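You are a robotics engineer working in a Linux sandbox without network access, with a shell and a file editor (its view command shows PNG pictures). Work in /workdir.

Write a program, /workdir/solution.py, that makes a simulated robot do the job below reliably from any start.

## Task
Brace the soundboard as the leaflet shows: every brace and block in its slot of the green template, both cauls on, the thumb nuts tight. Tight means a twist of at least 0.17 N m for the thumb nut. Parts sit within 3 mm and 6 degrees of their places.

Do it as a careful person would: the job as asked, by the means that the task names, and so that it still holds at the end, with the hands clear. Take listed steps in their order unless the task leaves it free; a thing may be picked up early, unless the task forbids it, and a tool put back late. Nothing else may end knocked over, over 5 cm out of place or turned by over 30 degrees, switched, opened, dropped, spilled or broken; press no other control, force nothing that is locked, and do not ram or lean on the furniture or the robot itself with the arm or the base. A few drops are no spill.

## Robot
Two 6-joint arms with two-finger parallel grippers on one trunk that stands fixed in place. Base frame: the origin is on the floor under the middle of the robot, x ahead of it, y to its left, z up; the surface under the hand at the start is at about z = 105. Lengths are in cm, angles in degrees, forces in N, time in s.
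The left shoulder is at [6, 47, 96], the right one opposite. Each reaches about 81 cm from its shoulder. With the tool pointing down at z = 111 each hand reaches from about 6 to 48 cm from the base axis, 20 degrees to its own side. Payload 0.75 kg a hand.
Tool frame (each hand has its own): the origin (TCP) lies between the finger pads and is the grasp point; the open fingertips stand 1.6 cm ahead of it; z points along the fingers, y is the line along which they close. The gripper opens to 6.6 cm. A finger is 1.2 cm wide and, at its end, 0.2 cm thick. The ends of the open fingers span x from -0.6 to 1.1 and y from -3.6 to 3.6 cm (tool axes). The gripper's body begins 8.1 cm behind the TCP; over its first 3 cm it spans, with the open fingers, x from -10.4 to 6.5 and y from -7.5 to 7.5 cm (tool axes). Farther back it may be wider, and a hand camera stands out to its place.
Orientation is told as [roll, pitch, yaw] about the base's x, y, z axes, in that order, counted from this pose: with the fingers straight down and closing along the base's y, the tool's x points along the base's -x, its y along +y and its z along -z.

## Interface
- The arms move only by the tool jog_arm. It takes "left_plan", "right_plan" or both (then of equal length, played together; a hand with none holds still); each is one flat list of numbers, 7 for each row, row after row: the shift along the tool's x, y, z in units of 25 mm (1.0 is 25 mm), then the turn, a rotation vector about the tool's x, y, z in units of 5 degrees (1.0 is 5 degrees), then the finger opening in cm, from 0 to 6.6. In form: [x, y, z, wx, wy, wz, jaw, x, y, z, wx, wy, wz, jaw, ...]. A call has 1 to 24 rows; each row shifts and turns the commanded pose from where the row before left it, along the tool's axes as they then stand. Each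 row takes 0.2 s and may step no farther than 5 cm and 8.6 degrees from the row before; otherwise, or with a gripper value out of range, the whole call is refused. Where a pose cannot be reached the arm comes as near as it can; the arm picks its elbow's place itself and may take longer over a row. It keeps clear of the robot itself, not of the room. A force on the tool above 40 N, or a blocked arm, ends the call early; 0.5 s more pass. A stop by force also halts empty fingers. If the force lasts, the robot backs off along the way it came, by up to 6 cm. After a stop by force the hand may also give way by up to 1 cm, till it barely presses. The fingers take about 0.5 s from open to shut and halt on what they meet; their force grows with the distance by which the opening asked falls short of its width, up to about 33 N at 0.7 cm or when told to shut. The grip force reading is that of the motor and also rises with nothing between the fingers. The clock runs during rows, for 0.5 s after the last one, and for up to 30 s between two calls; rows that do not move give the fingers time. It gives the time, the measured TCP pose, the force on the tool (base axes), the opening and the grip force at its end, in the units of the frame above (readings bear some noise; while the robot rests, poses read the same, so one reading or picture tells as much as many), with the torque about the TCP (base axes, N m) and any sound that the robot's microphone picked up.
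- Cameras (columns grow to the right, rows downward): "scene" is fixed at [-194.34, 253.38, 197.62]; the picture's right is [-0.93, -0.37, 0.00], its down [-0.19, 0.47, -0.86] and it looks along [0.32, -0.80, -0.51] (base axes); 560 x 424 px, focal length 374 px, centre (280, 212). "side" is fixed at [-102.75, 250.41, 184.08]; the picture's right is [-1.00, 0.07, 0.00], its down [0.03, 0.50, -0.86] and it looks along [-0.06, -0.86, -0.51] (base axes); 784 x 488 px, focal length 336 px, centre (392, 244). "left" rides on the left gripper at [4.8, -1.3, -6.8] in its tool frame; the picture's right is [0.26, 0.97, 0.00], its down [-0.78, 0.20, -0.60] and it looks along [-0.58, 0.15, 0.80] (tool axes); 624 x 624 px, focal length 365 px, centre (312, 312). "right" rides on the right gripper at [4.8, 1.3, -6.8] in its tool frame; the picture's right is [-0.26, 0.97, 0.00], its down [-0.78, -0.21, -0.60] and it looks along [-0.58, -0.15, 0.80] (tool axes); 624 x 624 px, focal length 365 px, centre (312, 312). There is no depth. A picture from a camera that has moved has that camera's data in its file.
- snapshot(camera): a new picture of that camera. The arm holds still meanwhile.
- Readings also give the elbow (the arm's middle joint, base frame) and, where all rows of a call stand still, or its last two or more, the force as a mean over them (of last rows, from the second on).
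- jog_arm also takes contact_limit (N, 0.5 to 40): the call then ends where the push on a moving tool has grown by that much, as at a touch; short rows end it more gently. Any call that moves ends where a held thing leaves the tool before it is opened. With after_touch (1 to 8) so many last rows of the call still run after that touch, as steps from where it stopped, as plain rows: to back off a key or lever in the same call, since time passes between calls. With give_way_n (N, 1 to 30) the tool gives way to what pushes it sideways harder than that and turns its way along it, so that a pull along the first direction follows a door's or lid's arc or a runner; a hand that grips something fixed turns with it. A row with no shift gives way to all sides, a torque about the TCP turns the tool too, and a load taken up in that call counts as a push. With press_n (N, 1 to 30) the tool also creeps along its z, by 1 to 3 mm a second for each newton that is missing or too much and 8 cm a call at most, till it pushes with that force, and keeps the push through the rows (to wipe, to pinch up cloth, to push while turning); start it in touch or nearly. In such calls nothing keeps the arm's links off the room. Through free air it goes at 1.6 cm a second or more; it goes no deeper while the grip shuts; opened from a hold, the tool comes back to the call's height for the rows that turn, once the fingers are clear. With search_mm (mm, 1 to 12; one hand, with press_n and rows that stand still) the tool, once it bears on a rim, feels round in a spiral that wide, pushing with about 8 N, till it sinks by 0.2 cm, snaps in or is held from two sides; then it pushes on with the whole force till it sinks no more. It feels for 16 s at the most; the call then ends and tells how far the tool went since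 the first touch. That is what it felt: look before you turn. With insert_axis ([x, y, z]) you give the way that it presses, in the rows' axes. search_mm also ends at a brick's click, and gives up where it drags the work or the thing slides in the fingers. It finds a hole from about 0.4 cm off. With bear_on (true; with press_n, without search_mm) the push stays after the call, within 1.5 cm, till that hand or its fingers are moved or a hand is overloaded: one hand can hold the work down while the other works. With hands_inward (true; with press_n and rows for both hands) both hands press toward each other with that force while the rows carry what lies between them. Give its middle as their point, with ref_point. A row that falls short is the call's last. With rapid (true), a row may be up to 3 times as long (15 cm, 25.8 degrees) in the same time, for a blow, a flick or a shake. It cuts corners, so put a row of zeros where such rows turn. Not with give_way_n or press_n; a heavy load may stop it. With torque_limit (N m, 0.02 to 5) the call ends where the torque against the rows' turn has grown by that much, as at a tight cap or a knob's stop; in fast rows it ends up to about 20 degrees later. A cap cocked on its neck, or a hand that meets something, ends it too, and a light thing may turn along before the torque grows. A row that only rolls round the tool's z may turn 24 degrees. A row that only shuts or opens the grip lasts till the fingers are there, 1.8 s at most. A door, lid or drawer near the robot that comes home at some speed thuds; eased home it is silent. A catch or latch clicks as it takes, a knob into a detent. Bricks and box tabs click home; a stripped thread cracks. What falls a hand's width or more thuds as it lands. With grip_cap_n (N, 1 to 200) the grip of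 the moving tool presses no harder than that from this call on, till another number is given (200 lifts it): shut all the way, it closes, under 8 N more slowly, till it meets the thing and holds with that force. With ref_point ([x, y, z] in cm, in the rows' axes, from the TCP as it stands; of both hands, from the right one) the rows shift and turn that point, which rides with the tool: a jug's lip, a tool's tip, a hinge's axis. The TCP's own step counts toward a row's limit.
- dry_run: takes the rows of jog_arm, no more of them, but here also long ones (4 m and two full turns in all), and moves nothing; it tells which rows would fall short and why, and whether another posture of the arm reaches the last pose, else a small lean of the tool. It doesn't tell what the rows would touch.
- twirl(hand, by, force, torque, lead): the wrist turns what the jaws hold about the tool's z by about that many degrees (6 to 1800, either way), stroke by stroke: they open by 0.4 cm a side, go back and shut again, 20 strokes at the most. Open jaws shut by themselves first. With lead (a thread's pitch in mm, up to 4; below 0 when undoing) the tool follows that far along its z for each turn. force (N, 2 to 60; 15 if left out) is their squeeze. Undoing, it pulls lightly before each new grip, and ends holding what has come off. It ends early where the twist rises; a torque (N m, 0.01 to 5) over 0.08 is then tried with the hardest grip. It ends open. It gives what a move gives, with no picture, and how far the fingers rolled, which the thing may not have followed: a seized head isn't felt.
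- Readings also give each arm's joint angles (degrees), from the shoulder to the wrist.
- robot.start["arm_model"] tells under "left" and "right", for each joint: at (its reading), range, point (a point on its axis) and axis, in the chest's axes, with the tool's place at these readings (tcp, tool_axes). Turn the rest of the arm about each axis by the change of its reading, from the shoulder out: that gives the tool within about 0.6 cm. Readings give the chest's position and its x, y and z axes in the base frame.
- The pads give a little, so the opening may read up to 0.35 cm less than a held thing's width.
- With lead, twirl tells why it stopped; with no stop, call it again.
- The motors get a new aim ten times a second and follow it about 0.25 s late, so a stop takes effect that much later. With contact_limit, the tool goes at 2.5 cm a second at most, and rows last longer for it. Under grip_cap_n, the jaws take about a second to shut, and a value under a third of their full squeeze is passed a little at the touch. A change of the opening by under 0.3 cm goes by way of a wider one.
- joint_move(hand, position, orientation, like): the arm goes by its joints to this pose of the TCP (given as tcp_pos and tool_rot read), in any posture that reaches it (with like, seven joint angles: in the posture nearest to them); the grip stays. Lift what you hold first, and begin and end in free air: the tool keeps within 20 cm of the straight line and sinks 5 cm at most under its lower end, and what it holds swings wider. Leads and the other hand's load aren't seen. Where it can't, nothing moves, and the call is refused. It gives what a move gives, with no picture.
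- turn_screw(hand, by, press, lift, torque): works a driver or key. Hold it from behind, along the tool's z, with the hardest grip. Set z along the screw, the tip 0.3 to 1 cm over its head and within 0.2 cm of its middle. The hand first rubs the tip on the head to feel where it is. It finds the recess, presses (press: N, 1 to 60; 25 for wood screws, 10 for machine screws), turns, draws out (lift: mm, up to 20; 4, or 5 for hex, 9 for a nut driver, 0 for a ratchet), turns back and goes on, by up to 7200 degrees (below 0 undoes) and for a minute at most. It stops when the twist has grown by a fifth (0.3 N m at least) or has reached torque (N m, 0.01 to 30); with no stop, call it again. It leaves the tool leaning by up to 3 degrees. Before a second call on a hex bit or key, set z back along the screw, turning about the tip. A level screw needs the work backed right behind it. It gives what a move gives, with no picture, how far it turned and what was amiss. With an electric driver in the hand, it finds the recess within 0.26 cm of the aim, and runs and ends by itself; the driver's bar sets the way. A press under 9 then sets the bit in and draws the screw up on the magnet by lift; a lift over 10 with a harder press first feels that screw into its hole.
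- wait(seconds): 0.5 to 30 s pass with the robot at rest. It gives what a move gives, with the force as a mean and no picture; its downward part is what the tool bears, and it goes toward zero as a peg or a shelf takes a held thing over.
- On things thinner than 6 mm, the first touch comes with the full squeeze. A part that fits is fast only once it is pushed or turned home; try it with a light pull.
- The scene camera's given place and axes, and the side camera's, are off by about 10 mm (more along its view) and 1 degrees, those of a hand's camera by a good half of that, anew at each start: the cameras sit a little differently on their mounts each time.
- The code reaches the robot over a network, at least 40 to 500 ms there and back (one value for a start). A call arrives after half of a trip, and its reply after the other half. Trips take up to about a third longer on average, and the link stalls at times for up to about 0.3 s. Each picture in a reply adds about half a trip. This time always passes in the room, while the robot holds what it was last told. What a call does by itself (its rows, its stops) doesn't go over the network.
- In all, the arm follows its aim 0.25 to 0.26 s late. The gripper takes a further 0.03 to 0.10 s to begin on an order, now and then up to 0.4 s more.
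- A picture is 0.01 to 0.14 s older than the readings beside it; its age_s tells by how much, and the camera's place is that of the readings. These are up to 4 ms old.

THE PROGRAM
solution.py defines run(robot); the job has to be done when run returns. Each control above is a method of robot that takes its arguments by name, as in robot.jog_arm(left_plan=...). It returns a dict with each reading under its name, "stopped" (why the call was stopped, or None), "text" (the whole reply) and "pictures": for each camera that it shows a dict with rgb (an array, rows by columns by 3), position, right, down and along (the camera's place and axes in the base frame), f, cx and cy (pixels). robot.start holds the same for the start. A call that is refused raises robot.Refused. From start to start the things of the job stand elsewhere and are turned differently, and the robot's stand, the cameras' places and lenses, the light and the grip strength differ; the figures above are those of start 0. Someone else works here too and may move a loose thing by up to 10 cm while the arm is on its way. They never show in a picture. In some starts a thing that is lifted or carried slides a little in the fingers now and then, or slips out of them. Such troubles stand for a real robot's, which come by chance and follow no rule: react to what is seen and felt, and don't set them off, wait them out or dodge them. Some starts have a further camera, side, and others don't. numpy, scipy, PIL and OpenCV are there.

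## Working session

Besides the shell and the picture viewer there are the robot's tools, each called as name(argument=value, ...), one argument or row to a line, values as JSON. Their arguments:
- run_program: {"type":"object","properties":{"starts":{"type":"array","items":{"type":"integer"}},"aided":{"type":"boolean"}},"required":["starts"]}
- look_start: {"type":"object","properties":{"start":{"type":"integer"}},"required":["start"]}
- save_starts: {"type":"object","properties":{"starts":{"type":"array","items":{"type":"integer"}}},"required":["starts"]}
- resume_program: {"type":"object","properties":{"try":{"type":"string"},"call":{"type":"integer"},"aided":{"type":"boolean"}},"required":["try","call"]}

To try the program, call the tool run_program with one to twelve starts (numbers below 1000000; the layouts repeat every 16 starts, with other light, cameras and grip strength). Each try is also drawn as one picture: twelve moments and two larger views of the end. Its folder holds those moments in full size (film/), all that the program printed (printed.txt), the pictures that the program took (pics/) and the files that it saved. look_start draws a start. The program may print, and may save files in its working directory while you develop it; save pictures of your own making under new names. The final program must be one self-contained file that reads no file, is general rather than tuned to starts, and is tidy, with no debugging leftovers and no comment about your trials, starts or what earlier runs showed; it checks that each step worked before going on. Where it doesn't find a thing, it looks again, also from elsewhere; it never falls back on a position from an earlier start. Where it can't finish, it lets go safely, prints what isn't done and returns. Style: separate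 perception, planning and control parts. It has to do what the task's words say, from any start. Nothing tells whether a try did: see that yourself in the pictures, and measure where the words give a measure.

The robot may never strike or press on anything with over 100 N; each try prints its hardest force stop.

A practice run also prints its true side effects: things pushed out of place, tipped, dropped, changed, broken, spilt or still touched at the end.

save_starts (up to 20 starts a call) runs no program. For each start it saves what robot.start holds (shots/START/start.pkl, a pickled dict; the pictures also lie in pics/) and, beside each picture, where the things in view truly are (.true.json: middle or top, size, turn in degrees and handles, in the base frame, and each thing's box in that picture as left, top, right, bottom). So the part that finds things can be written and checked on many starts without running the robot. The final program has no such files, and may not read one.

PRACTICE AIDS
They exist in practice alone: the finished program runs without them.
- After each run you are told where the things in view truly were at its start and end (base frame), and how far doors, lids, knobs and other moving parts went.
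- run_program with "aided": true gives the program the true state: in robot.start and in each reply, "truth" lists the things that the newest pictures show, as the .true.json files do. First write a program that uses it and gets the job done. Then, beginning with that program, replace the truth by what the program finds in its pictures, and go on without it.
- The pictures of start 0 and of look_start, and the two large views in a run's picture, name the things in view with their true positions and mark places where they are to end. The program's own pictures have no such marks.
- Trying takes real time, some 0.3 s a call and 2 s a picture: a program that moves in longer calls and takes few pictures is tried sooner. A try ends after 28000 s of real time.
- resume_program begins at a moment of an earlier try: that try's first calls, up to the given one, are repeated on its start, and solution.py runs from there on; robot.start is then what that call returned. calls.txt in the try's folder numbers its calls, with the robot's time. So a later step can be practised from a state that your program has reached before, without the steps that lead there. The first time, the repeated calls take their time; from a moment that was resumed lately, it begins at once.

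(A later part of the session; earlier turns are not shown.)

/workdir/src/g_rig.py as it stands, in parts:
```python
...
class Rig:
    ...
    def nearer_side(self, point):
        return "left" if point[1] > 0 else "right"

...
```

```bash
cd /workdir; cat dev/core.py dev/x.py dev/sol_full.py; cat dev/edit.sh; ls runs | tail -20; ls runs/031_start42
```

```text
import glob as _g
for _f in sorted(_g.glob('/workdir/src/*.py')): exec(compile(open(_f).read(),_f,'exec'))
np.set_printoptions(precision=2,suppress=True,linewidth=170)
"""experiment helpers, exec'd after core"""
import pickle,time,os
from explib import Log
_out=open('notes.txt','a')
def say(*a):
    print(*a,file=_out); _out.flush()
_snap=Arm.snapshot
VIEWS=[]
def _s(self):
    v=_snap(self); VIEWS.append(v); return v
Arm.snapshot=_s
_send=Arm.send
LAG=[]
def _sd(self,commands,**o):
    k=self.command_known; q0=self.joints
    r=_send(self,commands,**o)
    LAG.append((self.side,k and r,self.rising.copy(),q0,self.joints,backward(self.side,self.command)[0],self.aim,self.force,self.gap))
    if self.stopped: say('STOP',self.side,self.stopped)
    elif k and not self.command_known: say('SHORT',self.side,[l[:200] for l in self.robot.last['text'].split('\n') if 'reach' in l or 'touch' in l or 'press' in l or 'sank' in l])
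    return r
Arm.send=_sd
def ncalls(rig): return rig.arms['left'].robot.n
def dump(rig,name):
    sc=rig.scene; c=sc.calibration
    d=dict(before=c.before,cal=(c.values,c.board_guess,c.covariance,[(s.side,s.joints,s.camera,s.covariance,s.on_board) for s in c.sightings]),
      parts=[{**p.__dict__,'kind':p.kind.name} for p in sc.parts],scene={k:v for k,v in sc.__dict__.items() if k not in('calibration','parts')},
      arms={s:{k:v for k,v in a.__dict__.items() if k not in('robot','calibration')} for s,a in rig.arms.items()},lag=LAG,
      views=[(v.side,v.joints,v.gap,v.focal) for v in VIEWS],call=ncalls(rig))
    pickle.dump(d,open(name+'.pkl','wb')); say('DUMP',name,'call',ncalls(rig),'clock',rig.arms['left'].robot.last['clock'])
def restore_scene(sc,d):
    c=sc.calibration; c.values,c.board_guess,c.covariance,S=d['cal']; c.sightings=[Sighting(*s) for s in S]
    if len(c.values)==33:
        def pad(v,C):
            C=np.insert(np.insert(C,[30,30],0,0),[30,30],0,1); C[30,30]=C[31,31]=.0625; return np.insert(v,[30,30],0),C
        c.values,c.covariance=pad(c.values,c.covariance); d['before']=pad(*d['before'])
    K={k.name:k for k in KINDS}; sc.parts=[]
    for p in d['parts']:
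        q=Part(K[p['kind']],p['pose']); p.pop('placed',0); q.__dict__.update({**p,'kind':K[p['kind']]}); sc.parts.append(q)
    sc.__dict__.update(d['scene'])
    if 'before' in d: c.before=d['before']
    else: sc.home=sc.board; sc.counts={k:3 for k in sc.counts}
def restore(rig,f):
    d=pickle.load(open(f,'rb')); restore_scene(rig.scene,d)
    for s,a in rig.arms.items():
        a.__dict__.update(d['arms'][s])
        if a.trim.shape!=(6,): a.trim=np.zeros(6)
    rig.arms['left'].robot.n=d['call']
def f6(a): return ' '.join('%.2f'%x for x in a)
def slot_pose(sc,n):
    k,x,y,yaw=SLOTS[n]; return sc.board@flat_pose(x,y,FLOOR_Z,yaw)
def orient(p):
    if p.notch_votes<0: p.pose=p.pose@HALF_TURN; p.notch_votes*=-1
def truth(rig,part):
    t=[x for x in rig.arms['left'].robot.truth if x['name']==part.kind.name]
    t=min(t,key=lambda x:np.linalg.norm(np.array(x['centre'])-part.centre),default=None)
    return t and (t['centre'],t['yaw'],t['tilt'],t['foot_top_z'])
def clock(rig): return rig.arms['left'].robot.last['clock']
_dump,_restore=dump,restore
def dump(rig,name):
    _dump(rig,name); d=pickle.load(open(name+'.pkl','rb'))
    d['loads']={s:l and (rig.scene.parts.index(l.part),l.grasp.__dict__,l.hold,l.refuge) for s,l in rig.loads.items()}
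    pickle.dump(d,open(name+'.pkl','wb'))
def restore(rig,f):
    _restore(rig,f); d=pickle.load(open(f,'rb'))
    for s,l in d.get('loads',{}).items(): rig.loads[s]=l and Load(rig.scene.parts[l[0]],Grasp(*l[1].values()),l[2],l[-1])
def gdesc(g):
    T=g.held; return '(u%.0f l%.0f'%(carry(T,(PAD_X,0,TIP_Z))[0],np.degrees(np.arccos(min(1,-T[2,2]))))+(' r%d'%g.slant if g.slant else '')+')'
def _things(rig): return rig.arms['left'].robot.last.get('truth') or []
def live(rig,part):
    t=[x for x in (rig.arms['left'].robot.truth+_things(rig)) if part.kind.name in x['name']]
    t=min(t[::-1],key=lambda x:np.linalg.norm(np.array(x['centre'])-part.centre),default=None)
    return t and (t['centre'],t['yaw'],t['tilt'])
def true_offset(rig,part):
    T=rig.arms['left'].robot.truth; b=[x for x in T if 'board' in x['name']]; t=[x for x in T if part.kind.name in x['name']]
    if not t: return None
    t=min(t,key=lambda x:np.linalg.norm(np.array(x['centre'])-part.centre))
    s='foot %.1f tilt %d'%(t['foot_top_z'][0],t['tilt'])
    return s
def board_truth(rig):
    b=[x for x in _things(rig) if 'board' in x['name']]
    return b and (b[0]['centre'],b[0]['yaw'],b[0]['foot_top_z'][0])
def live(rig,part):
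    T=rig.arms['left'].robot.truth; l=[x for x in rig.loads.values() if x and x.part is part]
    c=carry([rig.arms[s].tool@x.hold for s,x in rig.loads.items() if x and x.part is part][0],(0,0,part.kind.size[2]/2)) if l else part.centre
    t=[x for x in _things(rig) if part.kind.name in x['name']]
    t=min(t,key=lambda x:np.linalg.norm(np.array(x['centre'])-c),default=None)
    return t and np.linalg.norm(np.array(t['centre'])-c)<4 and 'T %.1f/%d'%(t['foot_top_z'][0],t['tilt'])
def full(rig,name):
    t=[x for x in _things(rig) if name in x['name']]
    return t and '%s y%d t%d %s'%(t[0]['centre'],t[0]['yaw'],t[0]['tilt'],t[0]['foot_top_z'])
def seen(rig,side,goal):
    l=rig.loads[side]; v=rig.look(side); k=l.part.kind; g=v.tool@l.hold
    f=search_part(k,g,v,IN_PADS,(.5,.4,4),sunk=True); f=fit_part(k,f,[v],(),range(6),np.array([.3,.04,.15,.4,2,.3]),sunk=True)
    return f and f6(difference(goal,f.pose))+' a%.2f'%f.agreement
class Abort(Exception): pass
def guard(rig,setbacks,limit):
    rec=rig.recover; n=[0]; look=rig.look
    def r(t):
        n[0]+=1; dump(rig,'s%d'%n[0])
        if n[0]>setbacks: raise Abort('too many setbacks')
        return rec(t)
    def l(side):
        if clock(rig)>limit: raise Abort('clock')
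        v=look(side); say('  pic',ncalls(rig)); return v
    rig.recover=r; rig.look=l
import sys; sys.path.insert(0,'/workdir/dev')
exec(open('/workdir/dev/core.py').read()); exec(open('/workdir/dev/x.py').read())
_run=run; _Job=Job
def run(robot):
    global Job
    r=Log(robot); rig=_Job(r); guard(rig,6,3000); Job=lambda r: rig
    try: _run(r)
    except Abort as e: say('FATAL',e); dump(rig,'fail'); print('FATAL',e)
    print('end',clock(rig),len([p for p in rig.scene.parts if p.placed]),sum(p.tight for p in rig.scene.parts))
#!/bin/bash
# usage: dev/edit.sh <<'E' ... E   (python with rep/cut), then lint
cd /workdir/dev; (echo "from ed import *"; cat) > /workdir/dev/_e.py; python _e.py && python lint.py $1
027_start16
027_start18
027_start22
027_start24
028_start16
028_start18
028_start22
028_start24
029_start16
029_start18
029_start22
029_start24
030_start32
030_start35
030_start39
030_start41
031_start17
031_start20
031_start42
031_start43
calls.txt
drawn.pkl
film
film.png
log.pkl
notes.txt
pics
printed.txt
solution.py
survey.pkl
```

```bash
cd /workdir; cp -r src tmp/src_ctx7; dev/edit.sh <<'E'
rep('g','''        near = self.use(side).tool if near is None else near
''','''        arm = self.use(side)
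        near = arm.tool if near is None else near
''')
rep('g','''                if self.arms[side].stopped:
                    raise
                continue''','''                if arm.stopped:
                    raise
                continue''')
rep('i','''            own = [p for p in parts if (PLACES[p.slot][1][1, 3] > -5) == (side == "left")]
            parts = [p for p in parts if p not in own]
''','''            own = [p for p in parts if self.nearer_side(p.centre) == side]
''')
E
(timeout 570 python dev/mock.py 1 > tmp/m1.txt 2>&1 &) ; timeout 570 python dev/mock.py 4 > tmp/m4.txt 2>&1; sleep 45; tail -3 tmp/m1.txt tmp/m4.txt; grep -h SETBACK tmp/mock1/notes.txt tmp/mock4/notes.txt | cut -c1-200
```

```text
ok
SETBACK Setback("the short brace can't be brought to its place") 708.8 
SETBACK Setback("the short brace can't be brought to its place") 710.3 
SETBACK Setback("the short brace can't be brought to its place") 711.8 
SETBACK Setback("the short brace can't be brought to its place") 713.3 
SETBACK Setback("the short brace can't be brought to its place") 714.8 
SETBACK Setback("the short brace can't be brought to its place") 716.3 
SETBACK Setback("the short brace can't be brought to its place") 717.8 tail: option used in invalid context -- 3
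```

```bash
cd /workdir; cat src/a_geometry.py
```

```text
"""Braces a guitar soundboard with two arms.

The program has five parts: geometry (shapes and kinematics), perception (what the hand cameras
show), planning (grasps and paths), control (moving the arms) and the job itself.
Lengths are in cm and angles in degrees. Poses are 4 x 4 matrices in the base frame.
"""
import itertools
from dataclasses import dataclass

import cv2
import numpy as np
from scipy.interpolate import CubicSpline
from scipy.ndimage import map_coordinates
from scipy.spatial import ConvexHull
from scipy.spatial.transform import Rotation

# ======================================================================================
# Geometry: poses, solids, the board, the parts and the arms
# ======================================================================================

SIDES = ("left", "right")
SIGN = {"left": 1, "right": -1}
UP = np.array([0.0, 0.0, 1.0])


def other(side):
    return "right" if side == "left" else "left"


def unit(v):
    return v / np.maximum(np.linalg.norm(v, axis=-1, keepdims=True), 1e-12)


def rot(axis, angle):
    """Rotation matrices about a coordinate axis, for one angle or an array of them."""
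    a = np.radians(angle)
    i, j = (axis + 1) % 3, (axis + 2) % 3
    m = np.zeros(np.shape(a) + (3, 3))
    m[..., axis, axis] = 1
    m[..., i, i] = m[..., j, j] = np.cos(a)
    m[..., j, i] = np.sin(a)
    m[..., i, j] = -np.sin(a)
    return m


def turn(vector):
    return Rotation.from_rotvec(vector, degrees=True).as_matrix()


def turn_vector(matrix):
    return Rotation.from_matrix(matrix).as_rotvec(degrees=True)


def pose(position=(0, 0, 0), rotation=np.eye(3)):
    t = np.zeros(np.broadcast_shapes(np.shape(position)[:-1], np.shape(rotation)[:-2]) + (4, 4))
    t[..., :3, :3], t[..., :3, 3], t[..., 3, 3] = rotation, position, 1
    return t


def flat_pose(x, y, z, yaw):
    return pose((x, y, z), rot(2, yaw))


def inverse(t):
    r = np.swapaxes(t[..., :3, :3], -1, -2)
    return pose(-(r @ t[..., :3, 3:])[..., 0], r)


def carry(t, points):
    return np.asarray(points) @ t[:3, :3].T + t[:3, 3]


def carry_all(poses, points):
    return points @ np.swapaxes(poses[..., :3, :3], -1, -2) + poses[..., None, :3, 3]


def shifted(t, shift):
    """The pose moved along the base's axes."""
    return pose(t[..., :3, 3] + shift, t[..., :3, :3])


def nudged(t, step):
    """The pose shifted by step[:3] and turned by step[3:], in its own axes."""
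    return t @ pose(step[..., :3], turn(step[..., 3:]))


def difference(a, b):
    """The step that nudges pose a onto pose b."""
    d = inverse(a) @ b
    return np.concatenate([d[..., :3, 3], turn_vector(d[..., :3, :3])], axis=-1)


def blend(a, b, share):
    share = np.asarray(share, float)[..., None]
    return nudged(a, share * difference(a, b))


def turned_about(t, point, angles):
    """The pose turned clockwise about the vertical through a point."""
    return pose(point, rot(2, -np.asarray(angles))) @ shifted(t, -point)


def yaw_of(t):
    return np.degrees(np.arctan2(t[1, 0], t[0, 0]))


def tilt_of(t):
    return np.degrees(np.arccos(np.clip(t[2, 2], -1, 1)))


def laid_flat(t, height):
    return flat_pose(*t[:2, 3], height, yaw_of(t))


class Solid:
    """A convex body, given by its corners."""

    def __init__(self, corners, planes=None):
        self.corners = np.asarray(corners, float)
        self.planes = np.unique(ConvexHull(self.corners).equations.round(6), axis=0) if planes is None else planes

    def moved(self, t):
        normals = self.planes[:, :3] @ t[:3, :3].T
        return Solid(carry(t, self.corners), np.c_[normals, self.planes[:, 3] - normals @ t[:3, 3]])

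    def clearance(self, points):
        """A lower bound of each point's distance; negative inside."""
        return (points @ self.planes[:, :3].T + self.planes[:, 3]).max(axis=-1)

    def hides(self, eye, points, margin=0.0):
        """Which points lie behind the body, as seen from the eye."""
        start = self.planes[:, :3] @ eye + self.planes[:, 3] - margin
        rate = (points - eye) @ self.planes[:, :3].T
        rate[np.abs(rate) < 1e-9] = 1e-9
        at = -start / rate
        enter = np.where(rate < 0, at, 0).max(axis=-1)
        leave = np.where(rate > 0, at, 1).min(axis=-1)
        return np.maximum(enter, 0) < np.minimum(leave, 1)


def box(x, y, z):
    return Solid(list(itertools.product(x, y, z)))


def cylinder(radius, bottom, top, centre=(0, 0), facets=24):
    a = np.linspace(0, 2 * np.pi, facets, endpoint=False)
    return Solid([(centre[0] + radius * np.cos(b), centre[1] + radius * np.sin(b), z) for b in a for z in (bottom, top)])


def skin(solid, spacing):
    """Points spread over a convex body's surface."""
    points = [solid.corners]
    for a, b, c in solid.corners[ConvexHull(solid.corners).simplices]:
        n = int(np.ceil(max(np.linalg.norm(a - b), np.linalg.norm(a - c), np.linalg.norm(b - c)) / spacing * 2))
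        points.append([(i * a + j * b + (n - i - j) * c) / n for i in range(n + 1) for j in range(n + 1 - i)])
    points = np.vstack(points)
    return points[np.unique(np.round(points / spacing), axis=0, return_index=True)[1]]


# --- The arms ---------------------------------------------------------------------------

CHEST = np.array([0.0, 0.0, 96.0])
TOOL_DOWN = np.diag([-1.0, 1.0, -1.0])
FLANGE = np.array([[0.0, 0, 1], [0, 1, 0], [-1, 0, 0]])
UPPER_ARM = np.array([6.0, 0.0, 30.0])
FOREARM, HAND = 30.0, 20.0
JOINT_LOW = np.array([-175.0, -104, 13, -175, -105, -175])
JOINT_HIGH = np.array([175.0, 70, 178, 175, 126, 175])
PAD_X, TIP_Z = 0.315, 1.6


def shoulder(side):
    return np.array([6.0, 47.0 * SIGN[side], 96.0])


def arm_chain(side, q):
    """Elbow, wrist and tool pose for joint angles q (..., 6)."""
    s = SIGN[side]
    upper = rot(2, -s * q[..., 0]) @ rot(1, q[..., 1])
    elbow = shoulder(side) + upper @ UPPER_ARM
    fore = upper @ rot(1, q[..., 2] - 90)
    wrist = elbow + FOREARM * fore[..., 0]
    hand = fore @ rot(0, -s * q[..., 3]) @ rot(1, q[..., 4]) @ rot(0, -s * q[..., 5])
    return elbow, wrist, pose(wrist + HAND * hand[..., 0], hand @ FLANGE)


def forward(side, q):
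    return arm_chain(side, q)[2]


def backward(side, t):
    """Joint angles for tool poses, and how much farther the wrist could still reach."""
    s = SIGN[side]
    wrist = t[..., :3, 3] - HAND * t[..., :3, 2] - shoulder(side)
    upper, crook = np.linalg.norm(UPPER_ARM), np.arctan2(UPPER_ARM[0], UPPER_ARM[2])
    distance = np.linalg.norm(wrist, axis=-1)
    bend = np.arccos(np.clip((distance ** 2 - upper ** 2 - FOREARM ** 2) / (2 * upper * FOREARM), -1, 1))
    lean = (np.arctan2(np.hypot(wrist[..., 0], wrist[..., 1]), wrist[..., 2])
            - np.arctan2(FOREARM * np.sin(bend), upper + FOREARM * np.cos(bend)))
    heading = np.arctan2(wrist[..., 1], wrist[..., 0])
    fore = rot(2, np.degrees(heading)) @ rot(1, np.degrees(lean + bend) - 90)
    m = np.swapaxes(fore, -1, -2) @ t[..., :3, :3] @ FLANGE.T
    q = [-s * heading, lean - crook, bend + crook, -s * np.arctan2(m[..., 1, 0], -m[..., 2, 0]),
         np.arccos(np.clip(m[..., 0, 0], -1, 1)), -s * np.arctan2(m[..., 0, 1], m[..., 0, 2])]
    return np.degrees(np.stack(q, axis=-1)), upper + FOREARM - distance


def jacobian(side, q):
    """How the tool moves (shift, turn; its own axes) for one degree of each joint."""
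    return difference(forward(side, q), forward(side, q + 0.01 * np.eye(6))).T / 0.01


def tool_pose(position, yaw=0.0, lean=0.0, roll=0.0):
    """Fingers down, then leaning outward along the yaw direction."""
    return pose(position, rot(2, yaw) @ rot(1, -np.asarray(lean)) @ rot(0, roll) @ TOOL_DOWN)


def camera_mount(side):
    s = SIGN[side]
    axes = np.array([[0.2568 * s, 0.9665, 0], [-0.7749, 0.2060 * s, -0.5975], [-0.5776, 0.1532 * s, 0.8019]])
    return pose((4.775, -1.275 * s, -6.76), Rotation.from_matrix(axes.T).as_matrix())


FINGER_WEDGE = Solid([(0.805, 0, 1.6), (-0.175, 0, 1.6), (0.805, 0.177, 1.6), (-0.175, 0.177, 1.6),
                      (1.45, 0.5, -3.4), (-1.93, 0.5, -3.4), (1.83, 2.38, -3.4), (-1.93, 2.38, -3.4)])
FINGER_ROOT = Solid([(x, y, z) for y in (0.5, 3.0) for x, z in
                     ((1.8, -3.3), (3.0, -4.2), (3.6, -5.5), (3.6, -8.2), (-3.2, -8.2), (-1.95, -3.3))])


def finger_solids(gap, shape=FINGER_WEDGE):
    """Both fingers in the tool's axes."""
    return [shape.moved(pose((0, s * gap / 2, 0), np.diag([1.0, s, 1.0]))) for s in (1, -1)]


# --- The board and the parts ---------------------------------------------------------------

TABLE_Z, BOARD_Z, FLOOR_Z, TEMPLATE_Z = 80.0, 82.0, 82.35, 82.7
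SLOT_DEPTH = TEMPLATE_Z - FLOOR_Z
COLLAR_Z, STUD_TOP_Z = 83.92, 86.5
STUDS = [(-13.8, -2.0), (13.8, -2.0), (-13.8, -14.2), (13.8, -14.2)]
SOUND_HOLE = (0.0, -9.0, 3.58)
OUTLINE_RADII = [20.28, 20.32, 20.40, 20.53, 20.68, 20.79, 20.81, 20.71, 20.45, 20.08, 19.57, 18.96, 18.23,
                 17.41, 16.53, 15.59, 14.63, 13.66, 12.80, 12.12, 11.65, 11.42, 11.41, 11.66, 12.27, 13.47,
                 15.29, 17.15, 18.65, 19.77, 20.57, 21.08, 21.33, 21.42, 21.40, 21.34, 21.30]
SLOT_PLAY = (0.16, 0.10)


@dataclass(eq=False)
class Kind:
    """A kind of part. Its own frame lies in the middle of its foot, x along its length, towards its notch."""
    name: str
    family: str
    size: tuple
    count: int = 1
    notch: float = 0.0

    def __post_init__(self):
        length, width, height = self.size
        self.profile = [(-length / 2, height), (length / 2, height)]
        if self.family == "brace":
            flat = length / 2 - min(3.5, 0.22 * length)
            self.profile = [(-length / 2, 0.6 * height), (-flat, height), (flat, height), (length / 2, 0.6 * height)]
        section = self.profile + [(length / 2, 0), (-length / 2, 0)]
        self.solid = Solid([(x, y, z) for y in (-width / 2, width / 2) for x, z in section])
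        if self.family == "nut":
            self.solid = Solid(np.vstack([cylinder(*c).corners for c in ((0.7, 0, height), (1.22, 0.55, 1.3), (1.15, 1, height))]))


LOWER_CROSS = Kind("lower cross brace", "brace", (27.5, 0.9, 1.6), notch=3.25)
UPPER_CROSS = Kind("upper cross brace", "brace", (25.5, 0.9, 1.6), notch=2.25)
SHOULDER_BAR = Kind("shoulder bar", "brace", (18.5, 0.9, 1.6))
LONG_TONE_BAR = Kind("long tone bar", "brace", (15.0, 0.8, 1.3))
SHORT_TONE_BAR = Kind("short tone bar", "brace", (12.0, 0.8, 1.3))
FINGER_BRACE = Kind("finger brace", "brace", (6.2, 0.8, 1.3), 2)
SHORT_BRACE = Kind("short brace", "brace", (4.2, 0.8, 1.3), 4)
NECK_BLOCK = Kind("neck block", "block", (5.5, 3.0, 6.0))
TAIL_BLOCK = Kind("tail block", "block", (5.0, 1.8, 6.5))
CAUL = Kind("caul", "caul", (31.0, 2.2, 1.4), 2)
NUT = Kind("thumb nut", "nut", (2.5, 2.5, 1.4), 4)
KINDS = [LOWER_CROSS, UPPER_CROSS, SHOULDER_BAR, LONG_TONE_BAR, SHORT_TONE_BAR, FINGER_BRACE, SHORT_BRACE,
         NECK_BLOCK, TAIL_BLOCK, CAUL, NUT]
PART_SKIN = {kind: skin(kind.solid, 1.0) for kind in KINDS}

# The slots in the board's frame: kind, x, y and direction.
SLOTS = [(LOWER_CROSS, -2.298, 0.298, -45), (UPPER_CROSS, 1.591, -0.409, -135),
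         (LONG_TONE_BAR, -1.39, 8.795, -21), (SHORT_TONE_BAR, 2.205, 12.29, -21), (SHOULDER_BAR, 0, -14.2, 0),
         (FINGER_BRACE, 6.364, -2, -45), (FINGER_BRACE, -6.364, -2, 45),
         (SHORT_BRACE, 9.19, 2.243, -45), (SHORT_BRACE, -9.19, 2.243, 45),
         (SHORT_BRACE, 5, -11, 90), (SHORT_BRACE, -5, -11, 90),
         (NECK_BLOCK, 0, -18.3, 0), (TAIL_BLOCK, 0, 17.9, 0)]

# Every place that takes a part, in the leaflet's order: the slots, then the cauls, then the nuts.
PLACES = ([(kind, flat_pose(x, y, FLOOR_Z, yaw)) for kind, x, y, yaw in SLOTS]
          + [(CAUL, flat_pose(0, y, COLLAR_Z, 0)) for _, y in STUDS[::2]]
          + [(NUT, flat_pose(x, y, COLLAR_Z + CAUL.size[2], 0)) for x, y in STUDS])


NUT_RUN, NUT_TURN = 0.53, 2180.0    # how far a nut sinks, and about how far it turns, from the top of its thread to the caul


def nut_place(number, turned):
    return shifted(PLACES[number][1], UP * NUT_RUN * np.clip(1 - turned / NUT_TURN, 0, 1))


def template_outline(step=1.5):
    """Points on the template's outer edge, and their outward normals."""
    radius = CubicSpline(np.linspace(0, 180, len(OUTLINE_RADII)), OUTLINE_RADII, bc_type="clamped")

    def at(a):
        return np.c_[np.sin(np.radians(a)), np.cos(np.radians(a))] * radius(np.abs(a))[:, None]

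    a = np.arange(-180 + step / 2, 180, step)
    along = unit(at(a + 0.01) - at(a - 0.01))
    return at(a), np.c_[-along[:, 1], along[:, 0]]


def template_edges():
    """Points on every edge of the template, normals that point into the green, and slot numbers."""
    points, normals = template_outline(1.0)
    spokes = rot(2, np.arange(0, 360, 5))[:, :2, 0]
    points, normals = [points, SOUND_HOLE[:2] + SOUND_HOLE[2] * spokes], [-normals, spokes]
    owner = [np.full(len(points[0]) + len(spokes), -1)]
    for number, (kind, x, y, yaw) in enumerate(SLOTS):
        play = SLOT_PLAY[::-1] if kind.family == "block" else SLOT_PLAY
        half = (np.array(kind.size[:2]) + play) / 2
        for axis, s in itertools.product((0, 1), (1, -1)):
            span = half[1 - axis] - 0.25
            local = np.zeros((max(3, int(span / 0.2)), 2))
            local[:, axis], local[:, 1 - axis] = s * half[axis], np.linspace(-span, span, len(local))
            world = local @ rot(2, yaw)[:2, :2].T + (x, y)
            world = world[np.linalg.norm(world - (0, -2), axis=1) > 1.2]
            points.append(world)
            normals.append(np.tile(s * rot(2, yaw)[:2, axis], (len(world), 1)))
            owner.append(np.full(len(world), number))
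    return np.vstack(points), np.vstack(normals), np.concatenate(owner)


def on_green(points):
    """Which points, given in the board's frame, lie over the template and not over one of its openings."""
    flat = points[..., :2]
    bearing = np.degrees(np.abs(np.arctan2(flat[..., 0], flat[..., 1])))
    green = np.linalg.norm(flat, axis=-1) < np.interp(bearing, np.linspace(0, 180, len(OUTLINE_RADII)), OUTLINE_RADII)
    green &= np.linalg.norm(flat - SOUND_HOLE[:2], axis=-1) > SOUND_HOLE[2]
    for kind, x, y, yaw in SLOTS:
        green &= (np.abs((flat - (x, y)) @ rot(2, yaw)[:2, :2]) > np.array(kind.size[:2]) / 2 + 0.08).any(axis=-1)
    return green


STUD_SOLIDS = [s for c in STUDS for s in (cylinder(0.75, BOARD_Z, COLLAR_Z, c, 8), cylinder(0.3, COLLAR_Z, STUD_TOP_Z, c, 8))]
BOARD_HALF, FOOT_X, FOOT_Y = 16.8, 13.6, 19.5
BOARD_SOLID = box((-BOARD_HALF, BOARD_HALF), (-23.0, 22.0), (TABLE_Z, BOARD_Z))
```

```bash
cd /workdir; tail -n 3 tmp/m1.txt; tail -n 3 tmp/m4.txt; grep -c SETBACK tmp/mock4/notes.txt; grep -n -E "berth|carry|SETBACK|DUMP|confirm" tmp/mock1/notes.txt | sed -n 18,50p | cut -c1-170
```

```text
FATAL too many setbacks
end 717.8 9 0
mock 1 124s real clock 718 unplaced ['short brace', 'neck block', 'tail block', 'caul', 'caul', 'thumb nut', 'thumb nut', 'thumb nut', 'short brace', 'thumb nut'] nuts [0, 0, 0, 0] board [-4.1 31.6] []
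The soundboard is braced.
end 1706.5 19 4
mock 4 184s real clock 1707 unplaced [] nuts [2201, 2202, 2201, 2202] board [-2.8  0.3] []
0
151: carry short tone bar 74.98 43.66 80.65 l(u-2 l30) t 282.3
166:  confirm 0.05 TRUE foot 82.4 tilt 0
167:DUMP p3 call 185 clock 312.0
168: berth 4 None
171: carry shoulder bar 56.57 45.09 80.80 l(u2 l10)>r(u-2 l30) t 315.1
183: carry shoulder bar 49.08 2.50 83.50 r(u-2 l30) t 340.4
198:  confirm 0.03 TRUE foot 82.4 tilt 0
199:DUMP p4 call 220 clock 373.5
200: berth 5 None
203: carry finger brace 64.07 59.31 80.65 l(u0 l45) t 381.4
218:  confirm 0.04 TRUE foot 82.4 tilt 0
219:DUMP p5 call 241 clock 413.3
220: berth 6 None
223: carry finger brace 51.86 49.40 80.65 l(u0 l5)>r(u0 l40) t 417.4
235: carry finger brace 47.66 9.87 83.35 r(u0 l40) t 443.3
250:  confirm 0.05 TRUE foot 82.4 tilt 0
251:DUMP p6 call 276 clock 472.0
252: berth 7 None
255: carry short brace 61.48 51.50 80.65 l(u0 l45) t 480.1
270:  confirm 0.03 TRUE foot 82.4 tilt 0
271:DUMP p7 call 297 clock 511.4
272: berth 8 None
275: carry short brace 57.57 59.49 80.65 l(u0 l5) t 515.7
290:  confirm 0.05 TRUE foot 82.4 tilt 0
291:DUMP p8 call 317 clock 547.8
292: berth 9 [59.82 39.7   0.  ]
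383:SETBACK Setback("the short brace can't be brought to its place") 708.8 
384:DUMP s1 call 429 clock 708.8
387:SETBACK Setback("the short brace can't be brought to its place") 710.3 
388:DUMP s2 call 431 clock 710.3
391:SETBACK Setback("the short brace can't be brought to its place") 711.8 
392:DUMP s3 call 433 clock 711.8
395:SETBACK Setback("the short brace can't be brought to its place") 713.3 
```

run_program(
  starts=[32,35,39,42],
  aided=true,
)

```text
start 32: the program ran to its end; ended at 2523 s after 1097 calls; force stops 0; side effects: none; picture: runs/032_start32/film.png
truly, at the start (base frame, cm): lower cross brace middle [47.8, 35.2, 80.8], turned -3.0 degrees; upper cross brace middle [48.3, 38.6, 80.8], turned -1.0 degrees; long tone bar middle [45.5, 61.2, 80.6], turned -46.0 degrees; short tone bar middle [50.5, 47.2, 80.6], turned -120.0 degrees; shoulder bar middle [70.7, 51.8, 80.8], turned -65.0 degrees; finger brace middle [33.4, 32.3, 80.6], turned 0.0 degrees; finger brace middle [41.9, 46.2, 80.6], turned -20.0 degrees; short brace middle [51.3, 31.6, 80.6], turned -9.0 degrees; neck block middle [56.5, -46.7, 83.0], turned -179.0 degrees; tail block middle [40.1, -46.1, 83.2], turned -122.0 degrees; walnut caul middle [51.1, -19.4, 80.7], turned 4.0 degrees; walnut caul middle [47.9, -28.0, 80.7], turned 1.0 degrees; thumb nut middle [49.3, -41.4, 80.7], turned -39.0 degrees; thumb nut middle [74.8, -27.2, 80.7], turned -55.0 degrees; thumb nut middle [68.3, -27.1, 80.7], turned -145.0 degrees; thumb nut middle [78.9, -34.6, 80.7], turned 43.0 degrees
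truly, at the end (base frame, cm): lower cross brace middle [44.6, 7.1, 83.1], turned -45.0 degrees; upper cross brace middle [48.6, 6.4, 83.1], turned -135.0 degrees; long tone bar middle [45.5, 15.5, 82.9], turned -21.0 degrees; short tone bar middle [49.1, 19.0, 82.9], turned 159.0 degrees; shoulder bar middle [46.9, -7.5, 83.1], turned 180.0 degrees; finger brace middle [40.7, 4.7, 82.9], turned -135.0 degrees; short brace middle [37.8, 8.9, 82.9], turned 45.0 degrees; short brace middle [41.9, -4.2, 82.9], turned -90.0 degrees; finger brace middle [53.3, 4.7, 82.9], turned -45.0 degrees; short brace middle [56.1, 9.0, 82.9], turned -45.0 degrees; short brace middle [51.9, -4.3, 82.9], turned 90.0 degrees; neck block middle [46.9, -11.5, 85.3], turned 90.0 degrees; tail block middle [47.0, 24.5, 85.5], turned -90.0 degrees; walnut caul middle [47.0, -7.5, 84.6], turned -1.0 degrees; walnut caul middle [46.9, 4.7, 84.6], turned 0.0 degrees; thumb nut middle [33.2, 4.7, 86.0], turned -18.0 degrees
The soundboard is braced.
end 2522.8 19 4

start 35: the program ran to its end; ended at 1252 s after 728 calls; force stops 0; side effects: none; picture: runs/032_start35/film.png
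truly, at the start (base frame, cm): lower cross brace middle [48.0, 20.3, 80.8], turned -3.0 degrees; upper cross brace middle [47.4, 24.8, 80.8], turned -1.0 degrees; long tone bar middle [62.3, 39.7, 80.6], turned 174.0 degrees; short tone bar middle [72.4, 29.3, 80.6], turned -57.0 degrees; shoulder bar middle [48.7, 40.2, 80.8], turned -89.0 degrees; short brace middle [40.5, 37.7, 80.6], turned -155.0 degrees; short brace middle [42.8, -52.8, 80.6], turned -12.0 degrees; finger brace middle [33.6, 40.9, 80.6], turned -36.0 degrees; short brace middle [31.4, 20.6, 80.6], turned 88.0 degrees; short brace middle [72.1, -36.7, 80.6], turned -44.0 degrees; neck block middle [32.5, -47.1, 83.0], turned 73.0 degrees; tail block middle [65.4, -49.1, 83.2], turned 148.0 degrees; walnut caul middle [51.3, -36.5, 80.7], turned 2.0 degrees; walnut caul middle [49.5, -40.8, 80.7], turned 0.0 degrees; thumb nut middle [68.9, -58.4, 80.7], turned 111.0 degrees; thumb nut middle [54.3, -46.9, 80.7], turned -35.0 degrees
truly, at the end (base frame, cm): lower cross brace middle [42.1, -7.1, 83.1], turned -46.0 degrees; upper cross brace middle [46.0, -7.9, 83.1], turned -136.0 degrees; long tone bar middle [43.1, 1.4, 82.9], turned 158.0 degrees; shoulder bar middle [44.2, -21.6, 83.1], turned 179.0 degrees; neck block middle [44.1, -25.6, 85.3], turned 89.0 degrees; tail block middle [44.6, 7.4, 84.3], turned -86.0 degrees; walnut caul middle [51.3, -36.5, 80.7], turned 2.0 degrees; walnut caul middle [49.5, -40.8, 80.7], turned 0.0 degrees; thumb nut middle [68.9, -58.4, 80.7], turned 111.0 degrees; leaflet middle [77.9, -8.0, 93.3], turned -90.0 degrees; bracing board middle [44.4, -7.9, 83.3], turned -91.0 degrees
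FATAL too many setbacks
end 1251.9 12 0

start 39: the program ran to its end; ended at 2021 s after 1019 calls; force stops 0; side effects: none; picture: runs/032_start39/film.png
truly, at the start (base frame, cm): lower cross brace middle [55.6, 28.8, 80.8], turned 1.0 degrees; upper cross brace middle [72.3, 49.9, 80.8], turned -14.0 degrees; long tone bar middle [46.0, 46.0, 80.6], turned 54.0 degrees; short tone bar middle [44.4, 34.0, 80.6], turned -6.0 degrees; shoulder bar middle [48.5, 37.5, 80.8], turned 0.0 degrees; finger brace middle [75.5, 41.5, 80.6], turned 174.0 degrees; short brace middle [65.4, 33.1, 80.6], turned 22.0 degrees; short brace middle [64.1, -47.9, 80.6], turned 71.0 degrees; finger brace middle [57.2, 57.1, 80.6], turned -2.0 degrees; neck block middle [73.6, -27.2, 83.0], turned -148.0 degrees; tail block middle [35.6, -32.2, 83.2], turned 166.0 degrees; walnut caul middle [52.2, -24.3, 80.7], turned -1.0 degrees; walnut caul middle [54.4, -35.4, 80.7], turned 3.0 degrees; thumb nut middle [46.2, -43.0, 80.7], turned -21.0 degrees; bracing board middle [55.0, 2.0, 83.3], turned -90.0 degrees
truly, at the end (base frame, cm): lower cross brace middle [50.5, 2.5, 83.1], turned -44.0 degrees; upper cross brace middle [54.4, 1.8, 83.1], turned -134.0 degrees; long tone bar middle [51.1, 11.1, 82.9], turned -20.0 degrees; short tone bar middle [54.7, 14.6, 82.9], turned -20.0 degrees; shoulder bar middle [53.0, -11.9, 83.1], turned -179.0 degrees; finger brace middle [46.4, 0.1, 82.9], turned 46.0 degrees; short brace middle [61.9, 4.6, 82.9], turned -44.0 degrees; short brace middle [48.0, -8.9, 82.9], turned 91.0 degrees; finger brace middle [59.2, 0.3, 82.9], turned -44.0 degrees; short brace middle [43.5, 4.3, 82.9], turned -134.0 degrees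; short brace middle [57.9, -8.7, 82.9], turned -89.0 degrees; neck block middle [53.1, -16.0, 85.3], turned -89.0 degrees; tail block middle [52.4, 20.1, 85.5], turned -89.0 degrees; walnut caul middle [52.9, -11.9, 84.6], turned 1.0 degrees; walnut caul middle [52.7, 0.3, 84.6], turned 1.0 degrees; thumb nut middle [39.0, 0.1, 86.0], turned -10.0 degrees
The soundboard is braced.
end 2020.5 19 4

start 42: the program ran to its end; ended at 1065 s after 469 calls; force stops 0; side effects: none; picture: runs/032_start42/film.png
truly, at the start (base frame, cm): lower cross brace middle [49.5, 27.6, 80.8], turned -3.0 degrees; upper cross brace middle [51.9, 34.1, 80.8], turned 2.0 degrees; long tone bar middle [47.9, 44.5, 80.6], turned -3.0 degrees; short tone bar middle [71.8, 43.8, 80.6], turned 95.0 degrees; shoulder bar middle [43.6, 37.6, 80.8], turned -1.0 degrees; finger brace middle [65.7, 45.2, 80.6], turned 40.0 degrees; short brace middle [30.7, 29.3, 80.6], turned 54.0 degrees; short brace middle [50.2, -40.2, 80.6], turned -176.0 degrees; finger brace middle [34.1, 45.2, 80.6], turned 1.0 degrees; short brace middle [66.4, 28.8, 80.6], turned -108.0 degrees; short brace middle [73.6, -30.0, 80.6], turned 80.0 degrees; neck block middle [41.5, -41.8, 83.0], turned -122.0 degrees; tail block middle [62.5, -43.3, 83.2], turned -138.0 degrees; walnut caul middle [50.0, -23.4, 80.7], turned -1.0 degrees; walnut caul middle [51.1, -31.4, 80.7], turned -2.0 degrees; thumb nut middle [31.6, -24.4, 80.7], turned -90.0 degrees
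truly, at the end (base frame, cm): lower cross brace middle [40.5, 4.3, 83.1], turned -47.0 degrees; upper cross brace middle [44.6, 3.8, 83.6], turned -135.0 degrees; long tone bar middle [47.9, 44.5, 80.6], turned -3.0 degrees; short tone bar middle [71.8, 43.8, 80.6], turned 95.0 degrees; shoulder bar middle [43.6, 37.6, 80.8], turned -1.0 degrees; short brace middle [66.4, 28.8, 80.6], turned -108.0 degrees; neck block middle [41.5, -41.8, 83.0], turned -122.0 degrees; tail block middle [62.5, -43.3, 83.2], turned -138.0 degrees; walnut caul middle [50.0, -23.4, 80.7], turned -1.0 degrees; walnut caul middle [51.1, -31.4, 80.7], turned -2.0 degrees; thumb nut middle [56.4, -36.8, 80.7], turned -8.0 degrees; thumb nut middle [52.0, -48.0, 80.7], turned -3.0 degrees
FATAL too many setbacks
end 1064.5 1 0
```

```bash
cd /workdir; for s in 32 35 39 42; do echo == $s; grep -E "SETBACK|STOP|SHORT|FATAL|SURPRISE" runs/032_start$s/notes.txt | cut -c1-170; grep DUMP runs/032_start$s/notes.txt | awk '{printf "%s:%s(%d) ", $2,$4,$6}'; echo; done
```

```text
== 32
SETBACK Lost("the long tone bar isn't where it was") 231.1 
SETBACK Setback("the neck block didn't go into its place") 1038.0 
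STOP left stopped in row 7 (left hand): the torque grew by the amount asked; the commanded pose is now the measured one
STOP right stopped in row 11 (right hand): the torque grew by the amount asked; the commanded pose is now the measured one
STOP left stopped in row 6 (left hand): the torque grew by the amount asked; the commanded pose is now the measured one
STOP left stopped in row 7 (left hand): the torque grew by the amount asked; the commanded pose is now the measured one
STOP right stopped in row 12 (right hand): the torque grew by the amount asked; the commanded pose is now the measured one
survey:41(84) drawn:59(118) p0:80(166) p1:103(222) s1:107(231) p2:147(309) p3:167(351) p4:208(446) p5:230(492) p6:252(537) p7:272(579) p8:300(649) p9:334(729) p10:381(850) s2:444(1038) p11:478(1109) p12:517(1203) p13:553(1285) p14:579(1346) n0:664(1550) n1:738(1724) n2:900(2076) n3:1043(2418) n4:1062(2452) n5:1076(2481) 
== 35
SETBACK Lost("the tail block isn't where it was") 780.2 
SETBACK Setback('no tail block is to be seen') 923.5 
SETBACK Setback('no tail block is to be seen') 992.0 
SETBACK Setback('no tail block is to be seen') 1050.7 
SETBACK Setback('no tail block is to be seen') 1117.9 
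SETBACK Setback('no tail block is to be seen') 1182.4 
SETBACK Setback('no tail block is to be seen') 1251.9 
FATAL too many setbacks
survey:41(70) drawn:59(96) p0:82(145) p1:121(223) p2:142(260) p3:165(298) p4:200(361) p5:226(410) p6:264(471) p7:288(515) p8:311(559) p9:347(621) p10:384(684) p11:404(718) s1:441(780) s2:539(923) s3:578(992) s4:613(1050) s5:651(1117) s6:689(1182) s7:728(1251) fail:728(1251) 
== 39
SETBACK Setback("the short brace didn't go into its place") 729.8 
SETBACK Lost("the caul isn't where it was") 1008.1 
STOP left stopped in row 9 (left hand): the torque grew by the amount asked; the commanded pose is now the measured one
STOP right stopped in row 6 (right hand): the torque grew by the amount asked; the commanded pose is now the measured one
STOP right stopped in row 3 (right hand): the arm was blocked; the commanded pose is now the measured one
STOP right stopped in row 4 (right hand): the torque grew by the amount asked; the commanded pose is now the measured one
survey:41(74) drawn:61(106) p0:82(143) p1:123(231) p2:145(271) p3:165(304) p4:200(368) p5:221(408) p6:258(472) p7:279(513) p8:300(553) s1:365(729) p9:398(786) p10:418(822) p11:439(858) p12:476(926) p13:512(1001) s2:516(1008) p14:544(1058) n0:615(1213) n1:686(1361) n2:867(1705) n3:969(1940) n4:982(1958) n5:996(1981) 
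== 42
SETBACK Lost("the upper cross brace isn't where it was") 534.5 
SETBACK Setback('no upper cross brace is to be seen') 690.1 
SETBACK Setback('no upper cross brace is to be seen') 763.1 
SETBACK Setback('no upper cross brace is to be seen') 835.9 
SETBACK Setback('no upper cross brace is to be seen') 908.4 
SETBACK Setback('no upper cross brace is to be seen') 991.3 
SETBACK Setback('no upper cross brace is to be seen') 1064.5 
FATAL too many setbacks
survey:41(84) drawn:60(120) p0:81(169) s1:220(534) s2:293(690) s3:327(763) s4:361(835) s5:396(908) s6:434(991) s7:469(1064) fail:469(1064) 
```

```bash
cd /workdir; sed -n '/DUMP p0/,/DUMP s1/p' runs/032_start42/notes.txt | grep -v -E "  board|  pic" | cut -c1-170
```

```text
DUMP p0 call 81 clock 169.8
 berth 1 None
  votes 1.00
 carry upper cross brace 51.59 34.29 80.80 l(u0 l5)>r(u4 l10) t 180.6
  track ('0.16 -0.02 -0.01', '0.06 0.00 0.04', '0.96')
  hold [0.01 -0.00 0.03 -0.01 0.01 0.05 | 0.97] [-0.12 -0.01 0.05 -0.07 -0.33 -0.03 | 0.97]
   work7 -0.04 -0.12 -0.01 0.02 -0.10 -0.41 [-0.6 -2.1 10.3] T 82.7/0
  track ('0.05 0.03 0.05', '0.02 0.01 0.06', '0.99')
  votes 1.00
 carry upper cross brace 32.76 2.32 83.50 r(u4 l10) t 213.6
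  track ('-0.06 -0.00 0.03', '0.07 0.00 0.04', '0.97')
  hold [-0.00 0.02 0.01 -0.39 0.06 -0.16 | 0.83] [-0.02 0.01 0.06 -0.39 0.28 -0.10 | 0.83]
   hover 0.06 0.01 -0.28
   sway (0.25, 0.3, 0) 0.6
   work35 0.02 -0.05 0.89 -0.20 -0.19 0.10 [1.3 2.2 2.4] T 83.2/0
   mesh 0 0.02 -0.05 0.89
   work28 0.02 -0.05 0.60 -0.19 -0.28 0.49 [-2.6 -3.6  3.9] T 82.9/0
   mesh 0 0.02 -0.05 0.60
   work28 0.17 -0.03 0.40 -0.19 -0.38 0.19 [-5.6 -8.1  7.8] T 82.7/0
   mesh 0 0.17 -0.03 0.40
   work28 -0.10 0.05 0.38 -0.00 -0.08 0.06 [ 4.8  5.5 10.8] T 82.7/1
   mesh 1 -0.10 0.05 0.38
   work16 -0.24 0.13 0.29 -0.10 0.51 -0.45 [5.7 8.8 9. ] T 82.3/2
   mesh 2 -0.24 0.13 0.29
   work28 -0.21 0.30 0.33 -0.09 0.50 -0.56 [4.3 5.8 7.5] T 82.3/3
   mesh 3 0.03 0.17 0.33
   work16 -0.21 -0.00 0.37 -0.19 0.42 0.27 [-2.8 -2.4  4.9] T 82.3/3
   mesh 4 -0.21 -0.00 0.37
   work28 -0.13 0.08 0.47 -0.29 0.41 -0.13 [1.9 2.2 7.8] T 82.3/4
   mesh 5 0.08 0.08 0.47
   work16 -0.18 0.00 0.41 -0.39 0.62 -0.01 [-0.5 -0.2  7.1] T 82.3/3
   mesh 6 -0.18 0.00 0.41
   work28 -0.13 0.04 0.42 -0.09 0.20 0.05 [3.5 4.8 9.9] T 82.3/4
   mesh 7 0.05 0.04 0.42
   work16 -0.14 -0.00 0.40 -0.29 0.32 0.08 [-1.9 -1.5  5.7] T 82.3/3
  inplace 1 -0.14 -0.04 0.55 0.58 -0.70 -0.05 rise 0.71 doubt 0.05 a 0.96
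  confirm 0.71 TRUE foot 82.7 tilt 1
  inplace 2 -0.12 -0.14 0.60 0.32 -0.57 0.21 rise 0.73 doubt 0.02 a 0.97
  confirm 0.73 TRUE foot 82.7 tilt 1
  track ('-0.18 -0.04 0.24', '0.14 0.00 0.05', '0.82')
   mesh 0 -0.02 0.07 0.15
   work28 -0.01 0.02 -0.04 -0.20 0.02 0.19 [2.1 1.3 7.8] T 82.6/1
  inplace 1 -0.11 -0.01 0.42 -0.04 -0.08 -0.23 rise 0.44 doubt 0.05 a 0.94
  confirm 0.44 TRUE foot 82.7 tilt 0
  inplace 2 -0.12 -0.04 0.44 -0.18 0.08 0.03 rise 0.46 doubt 0.02 a 0.97
  confirm 0.46 TRUE foot 82.7 tilt 0
  track ('-0.28 0.03 0.03', '0.13 0.00 0.04', '0.91')
   mesh 0 -0.03 0.01 0.15
   work28 -0.00 0.01 0.11 -0.20 0.08 0.21 [-4.4 -5.6  8. ] T 82.6/1
   mesh 1 -0.00 0.01 0.11
   work16 -0.04 0.01 0.08 -0.20 0.29 0.30 [3.4 6.1 8.9] T 82.5/1
   mesh 2 -0.04 0.01 0.08
   work28 -0.06 0.05 0.12 -0.20 -0.01 0.11 [-2.1 -1.9  6.3] T 82.7/1
   mesh 3 -0.02 0.04 0.12
   work16 0.14 -1.11 0.14 -0.60 0.20 0.97 [ 3.   8.8 12.3] T 82.7/1
   mesh 4 0.14 -1.11 0.14
   work28 -0.03 -0.01 0.17 -0.10 0.29 0.09 [7.3 9.  9.1] T 82.7/0
   mesh 5 -0.17 0.39 0.17
   work16 0.33 -1.31 0.14 -0.51 -0.10 1.26 [-7.2 -5.3  5.5] T 82.8/1
   mesh 6 0.33 -1.31 0.14
   work28 -0.04 0.22 0.15 -0.10 0.30 -0.01 [5.4 6.2 9.1] T 82.7/0
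   mesh 7 -0.37 0.62 0.15
   work16 -0.40 -0.05 0.41 -0.88 1.19 -0.39 [2.4 4.3 4.4] T 82.7/2
  inplace 1 -0.62 -0.01 0.47 0.15 -0.03 -0.37 rise 0.48 doubt 0.06 a 0.88
  confirm 0.48 TRUE foot 82.7 tilt 0
  inplace 2 -0.74 -0.08 0.51 0.03 -0.25 -0.54 rise 0.57 doubt 0.02 a 0.93
  confirm 0.59 TRUE foot 82.7 tilt 0
  track ('0.11 -0.01 -0.60', '0.03 0.01 0.06', '0.89')
  votes 1.00
 carry upper cross brace 44.89 1.78 83.30 r(u4 l15) t 421.4
  track ('-0.20 0.02 -0.01', '0.12 0.00 0.05', '0.82')
  hold [0.00 0.01 0.15 -0.90 -0.36 0.14 | 0.78] [0.21 0.03 0.05 -1.57 -0.84 0.02 | 0.83]
   hover 0.04 0.05 -0.08
   sway (0.25, 0.3, 0) 0.6
   work35 -0.10 0.02 1.17 0.10 0.32 -0.03 [-3.7 -6.1  4.5] T 83.5/1
   mesh 0 -0.10 0.02 1.17
   work28 0.27 0.22 0.98 -0.01 -0.47 -0.09 [-4.6 -6.3  6.9] T 83.4/1
   mesh 0 0.27 0.22 0.98
   work28 0.23 0.16 0.32 -0.20 -0.65 -0.04 [1.5 0.5 3.6] T 82.7/1
   mesh 0 0.23 0.16 0.32
   work28 0.07 0.04 0.24 -0.09 0.13 0.00 [3.4 4.7 8.6] T 82.6/1
   mesh 1 0.07 0.04 0.24
   work16 0.19 -0.73 0.32 -0.47 0.33 0.49 [ 4.6  9.1 -0.1] T 82.7/1
   mesh 2 0.19 -0.73 0.32
   work28 -0.07 0.04 0.30 0.00 0.31 -0.52 [ 0.4 -1.2  8.1] T 82.7/1
   mesh 3 -0.26 0.44 0.30
   work16 0.17 0.23 0.31 0.10 -0.06 -0.14 [-0.1  1.3 -0.8] T 82.8/1
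   mesh 4 0.17 0.23 0.31
   work28 -0.01 0.06 0.29 -0.01 0.22 -0.21 [ 4.1  5.1 11.4] T 82.7/1
   mesh 5 -0.17 -0.16 0.29
   work16 0.19 -1.40 0.30 -0.48 0.43 1.10 [-2.   1.3  8.6] T 82.7/1
   mesh 6 0.19 -1.40 0.30
   work28 0.00 0.09 0.27 -0.09 0.05 -0.09 [3.6 5.2 8.3] T 82.7/1
   mesh 7 -0.19 0.49 0.27
   work16 0.06 -1.74 0.30 -0.68 0.54 1.16 [-0.5  7.  10.2] T 82.7/0
  inplace 1 0.21 -0.04 -0.19 -0.33 -0.67 0.15 rise 0.34 doubt 0.08 a 0.43
  confirm inf TRUE foot 82.7 tilt 0
  inplace 2 0.11 -0.05 -0.22 -1.61 -0.42 0.48 rise 0.31 doubt 0.03 a 0.42
  confirm inf TRUE foot 82.7 tilt 0
  track ('-0.01 -0.17 0.03', '0.14 0.01 0.06', '0.52')
SETBACK Lost("the upper cross brace isn't where it was") 534.5 
DUMP s1 call 220 clock 534.5
```

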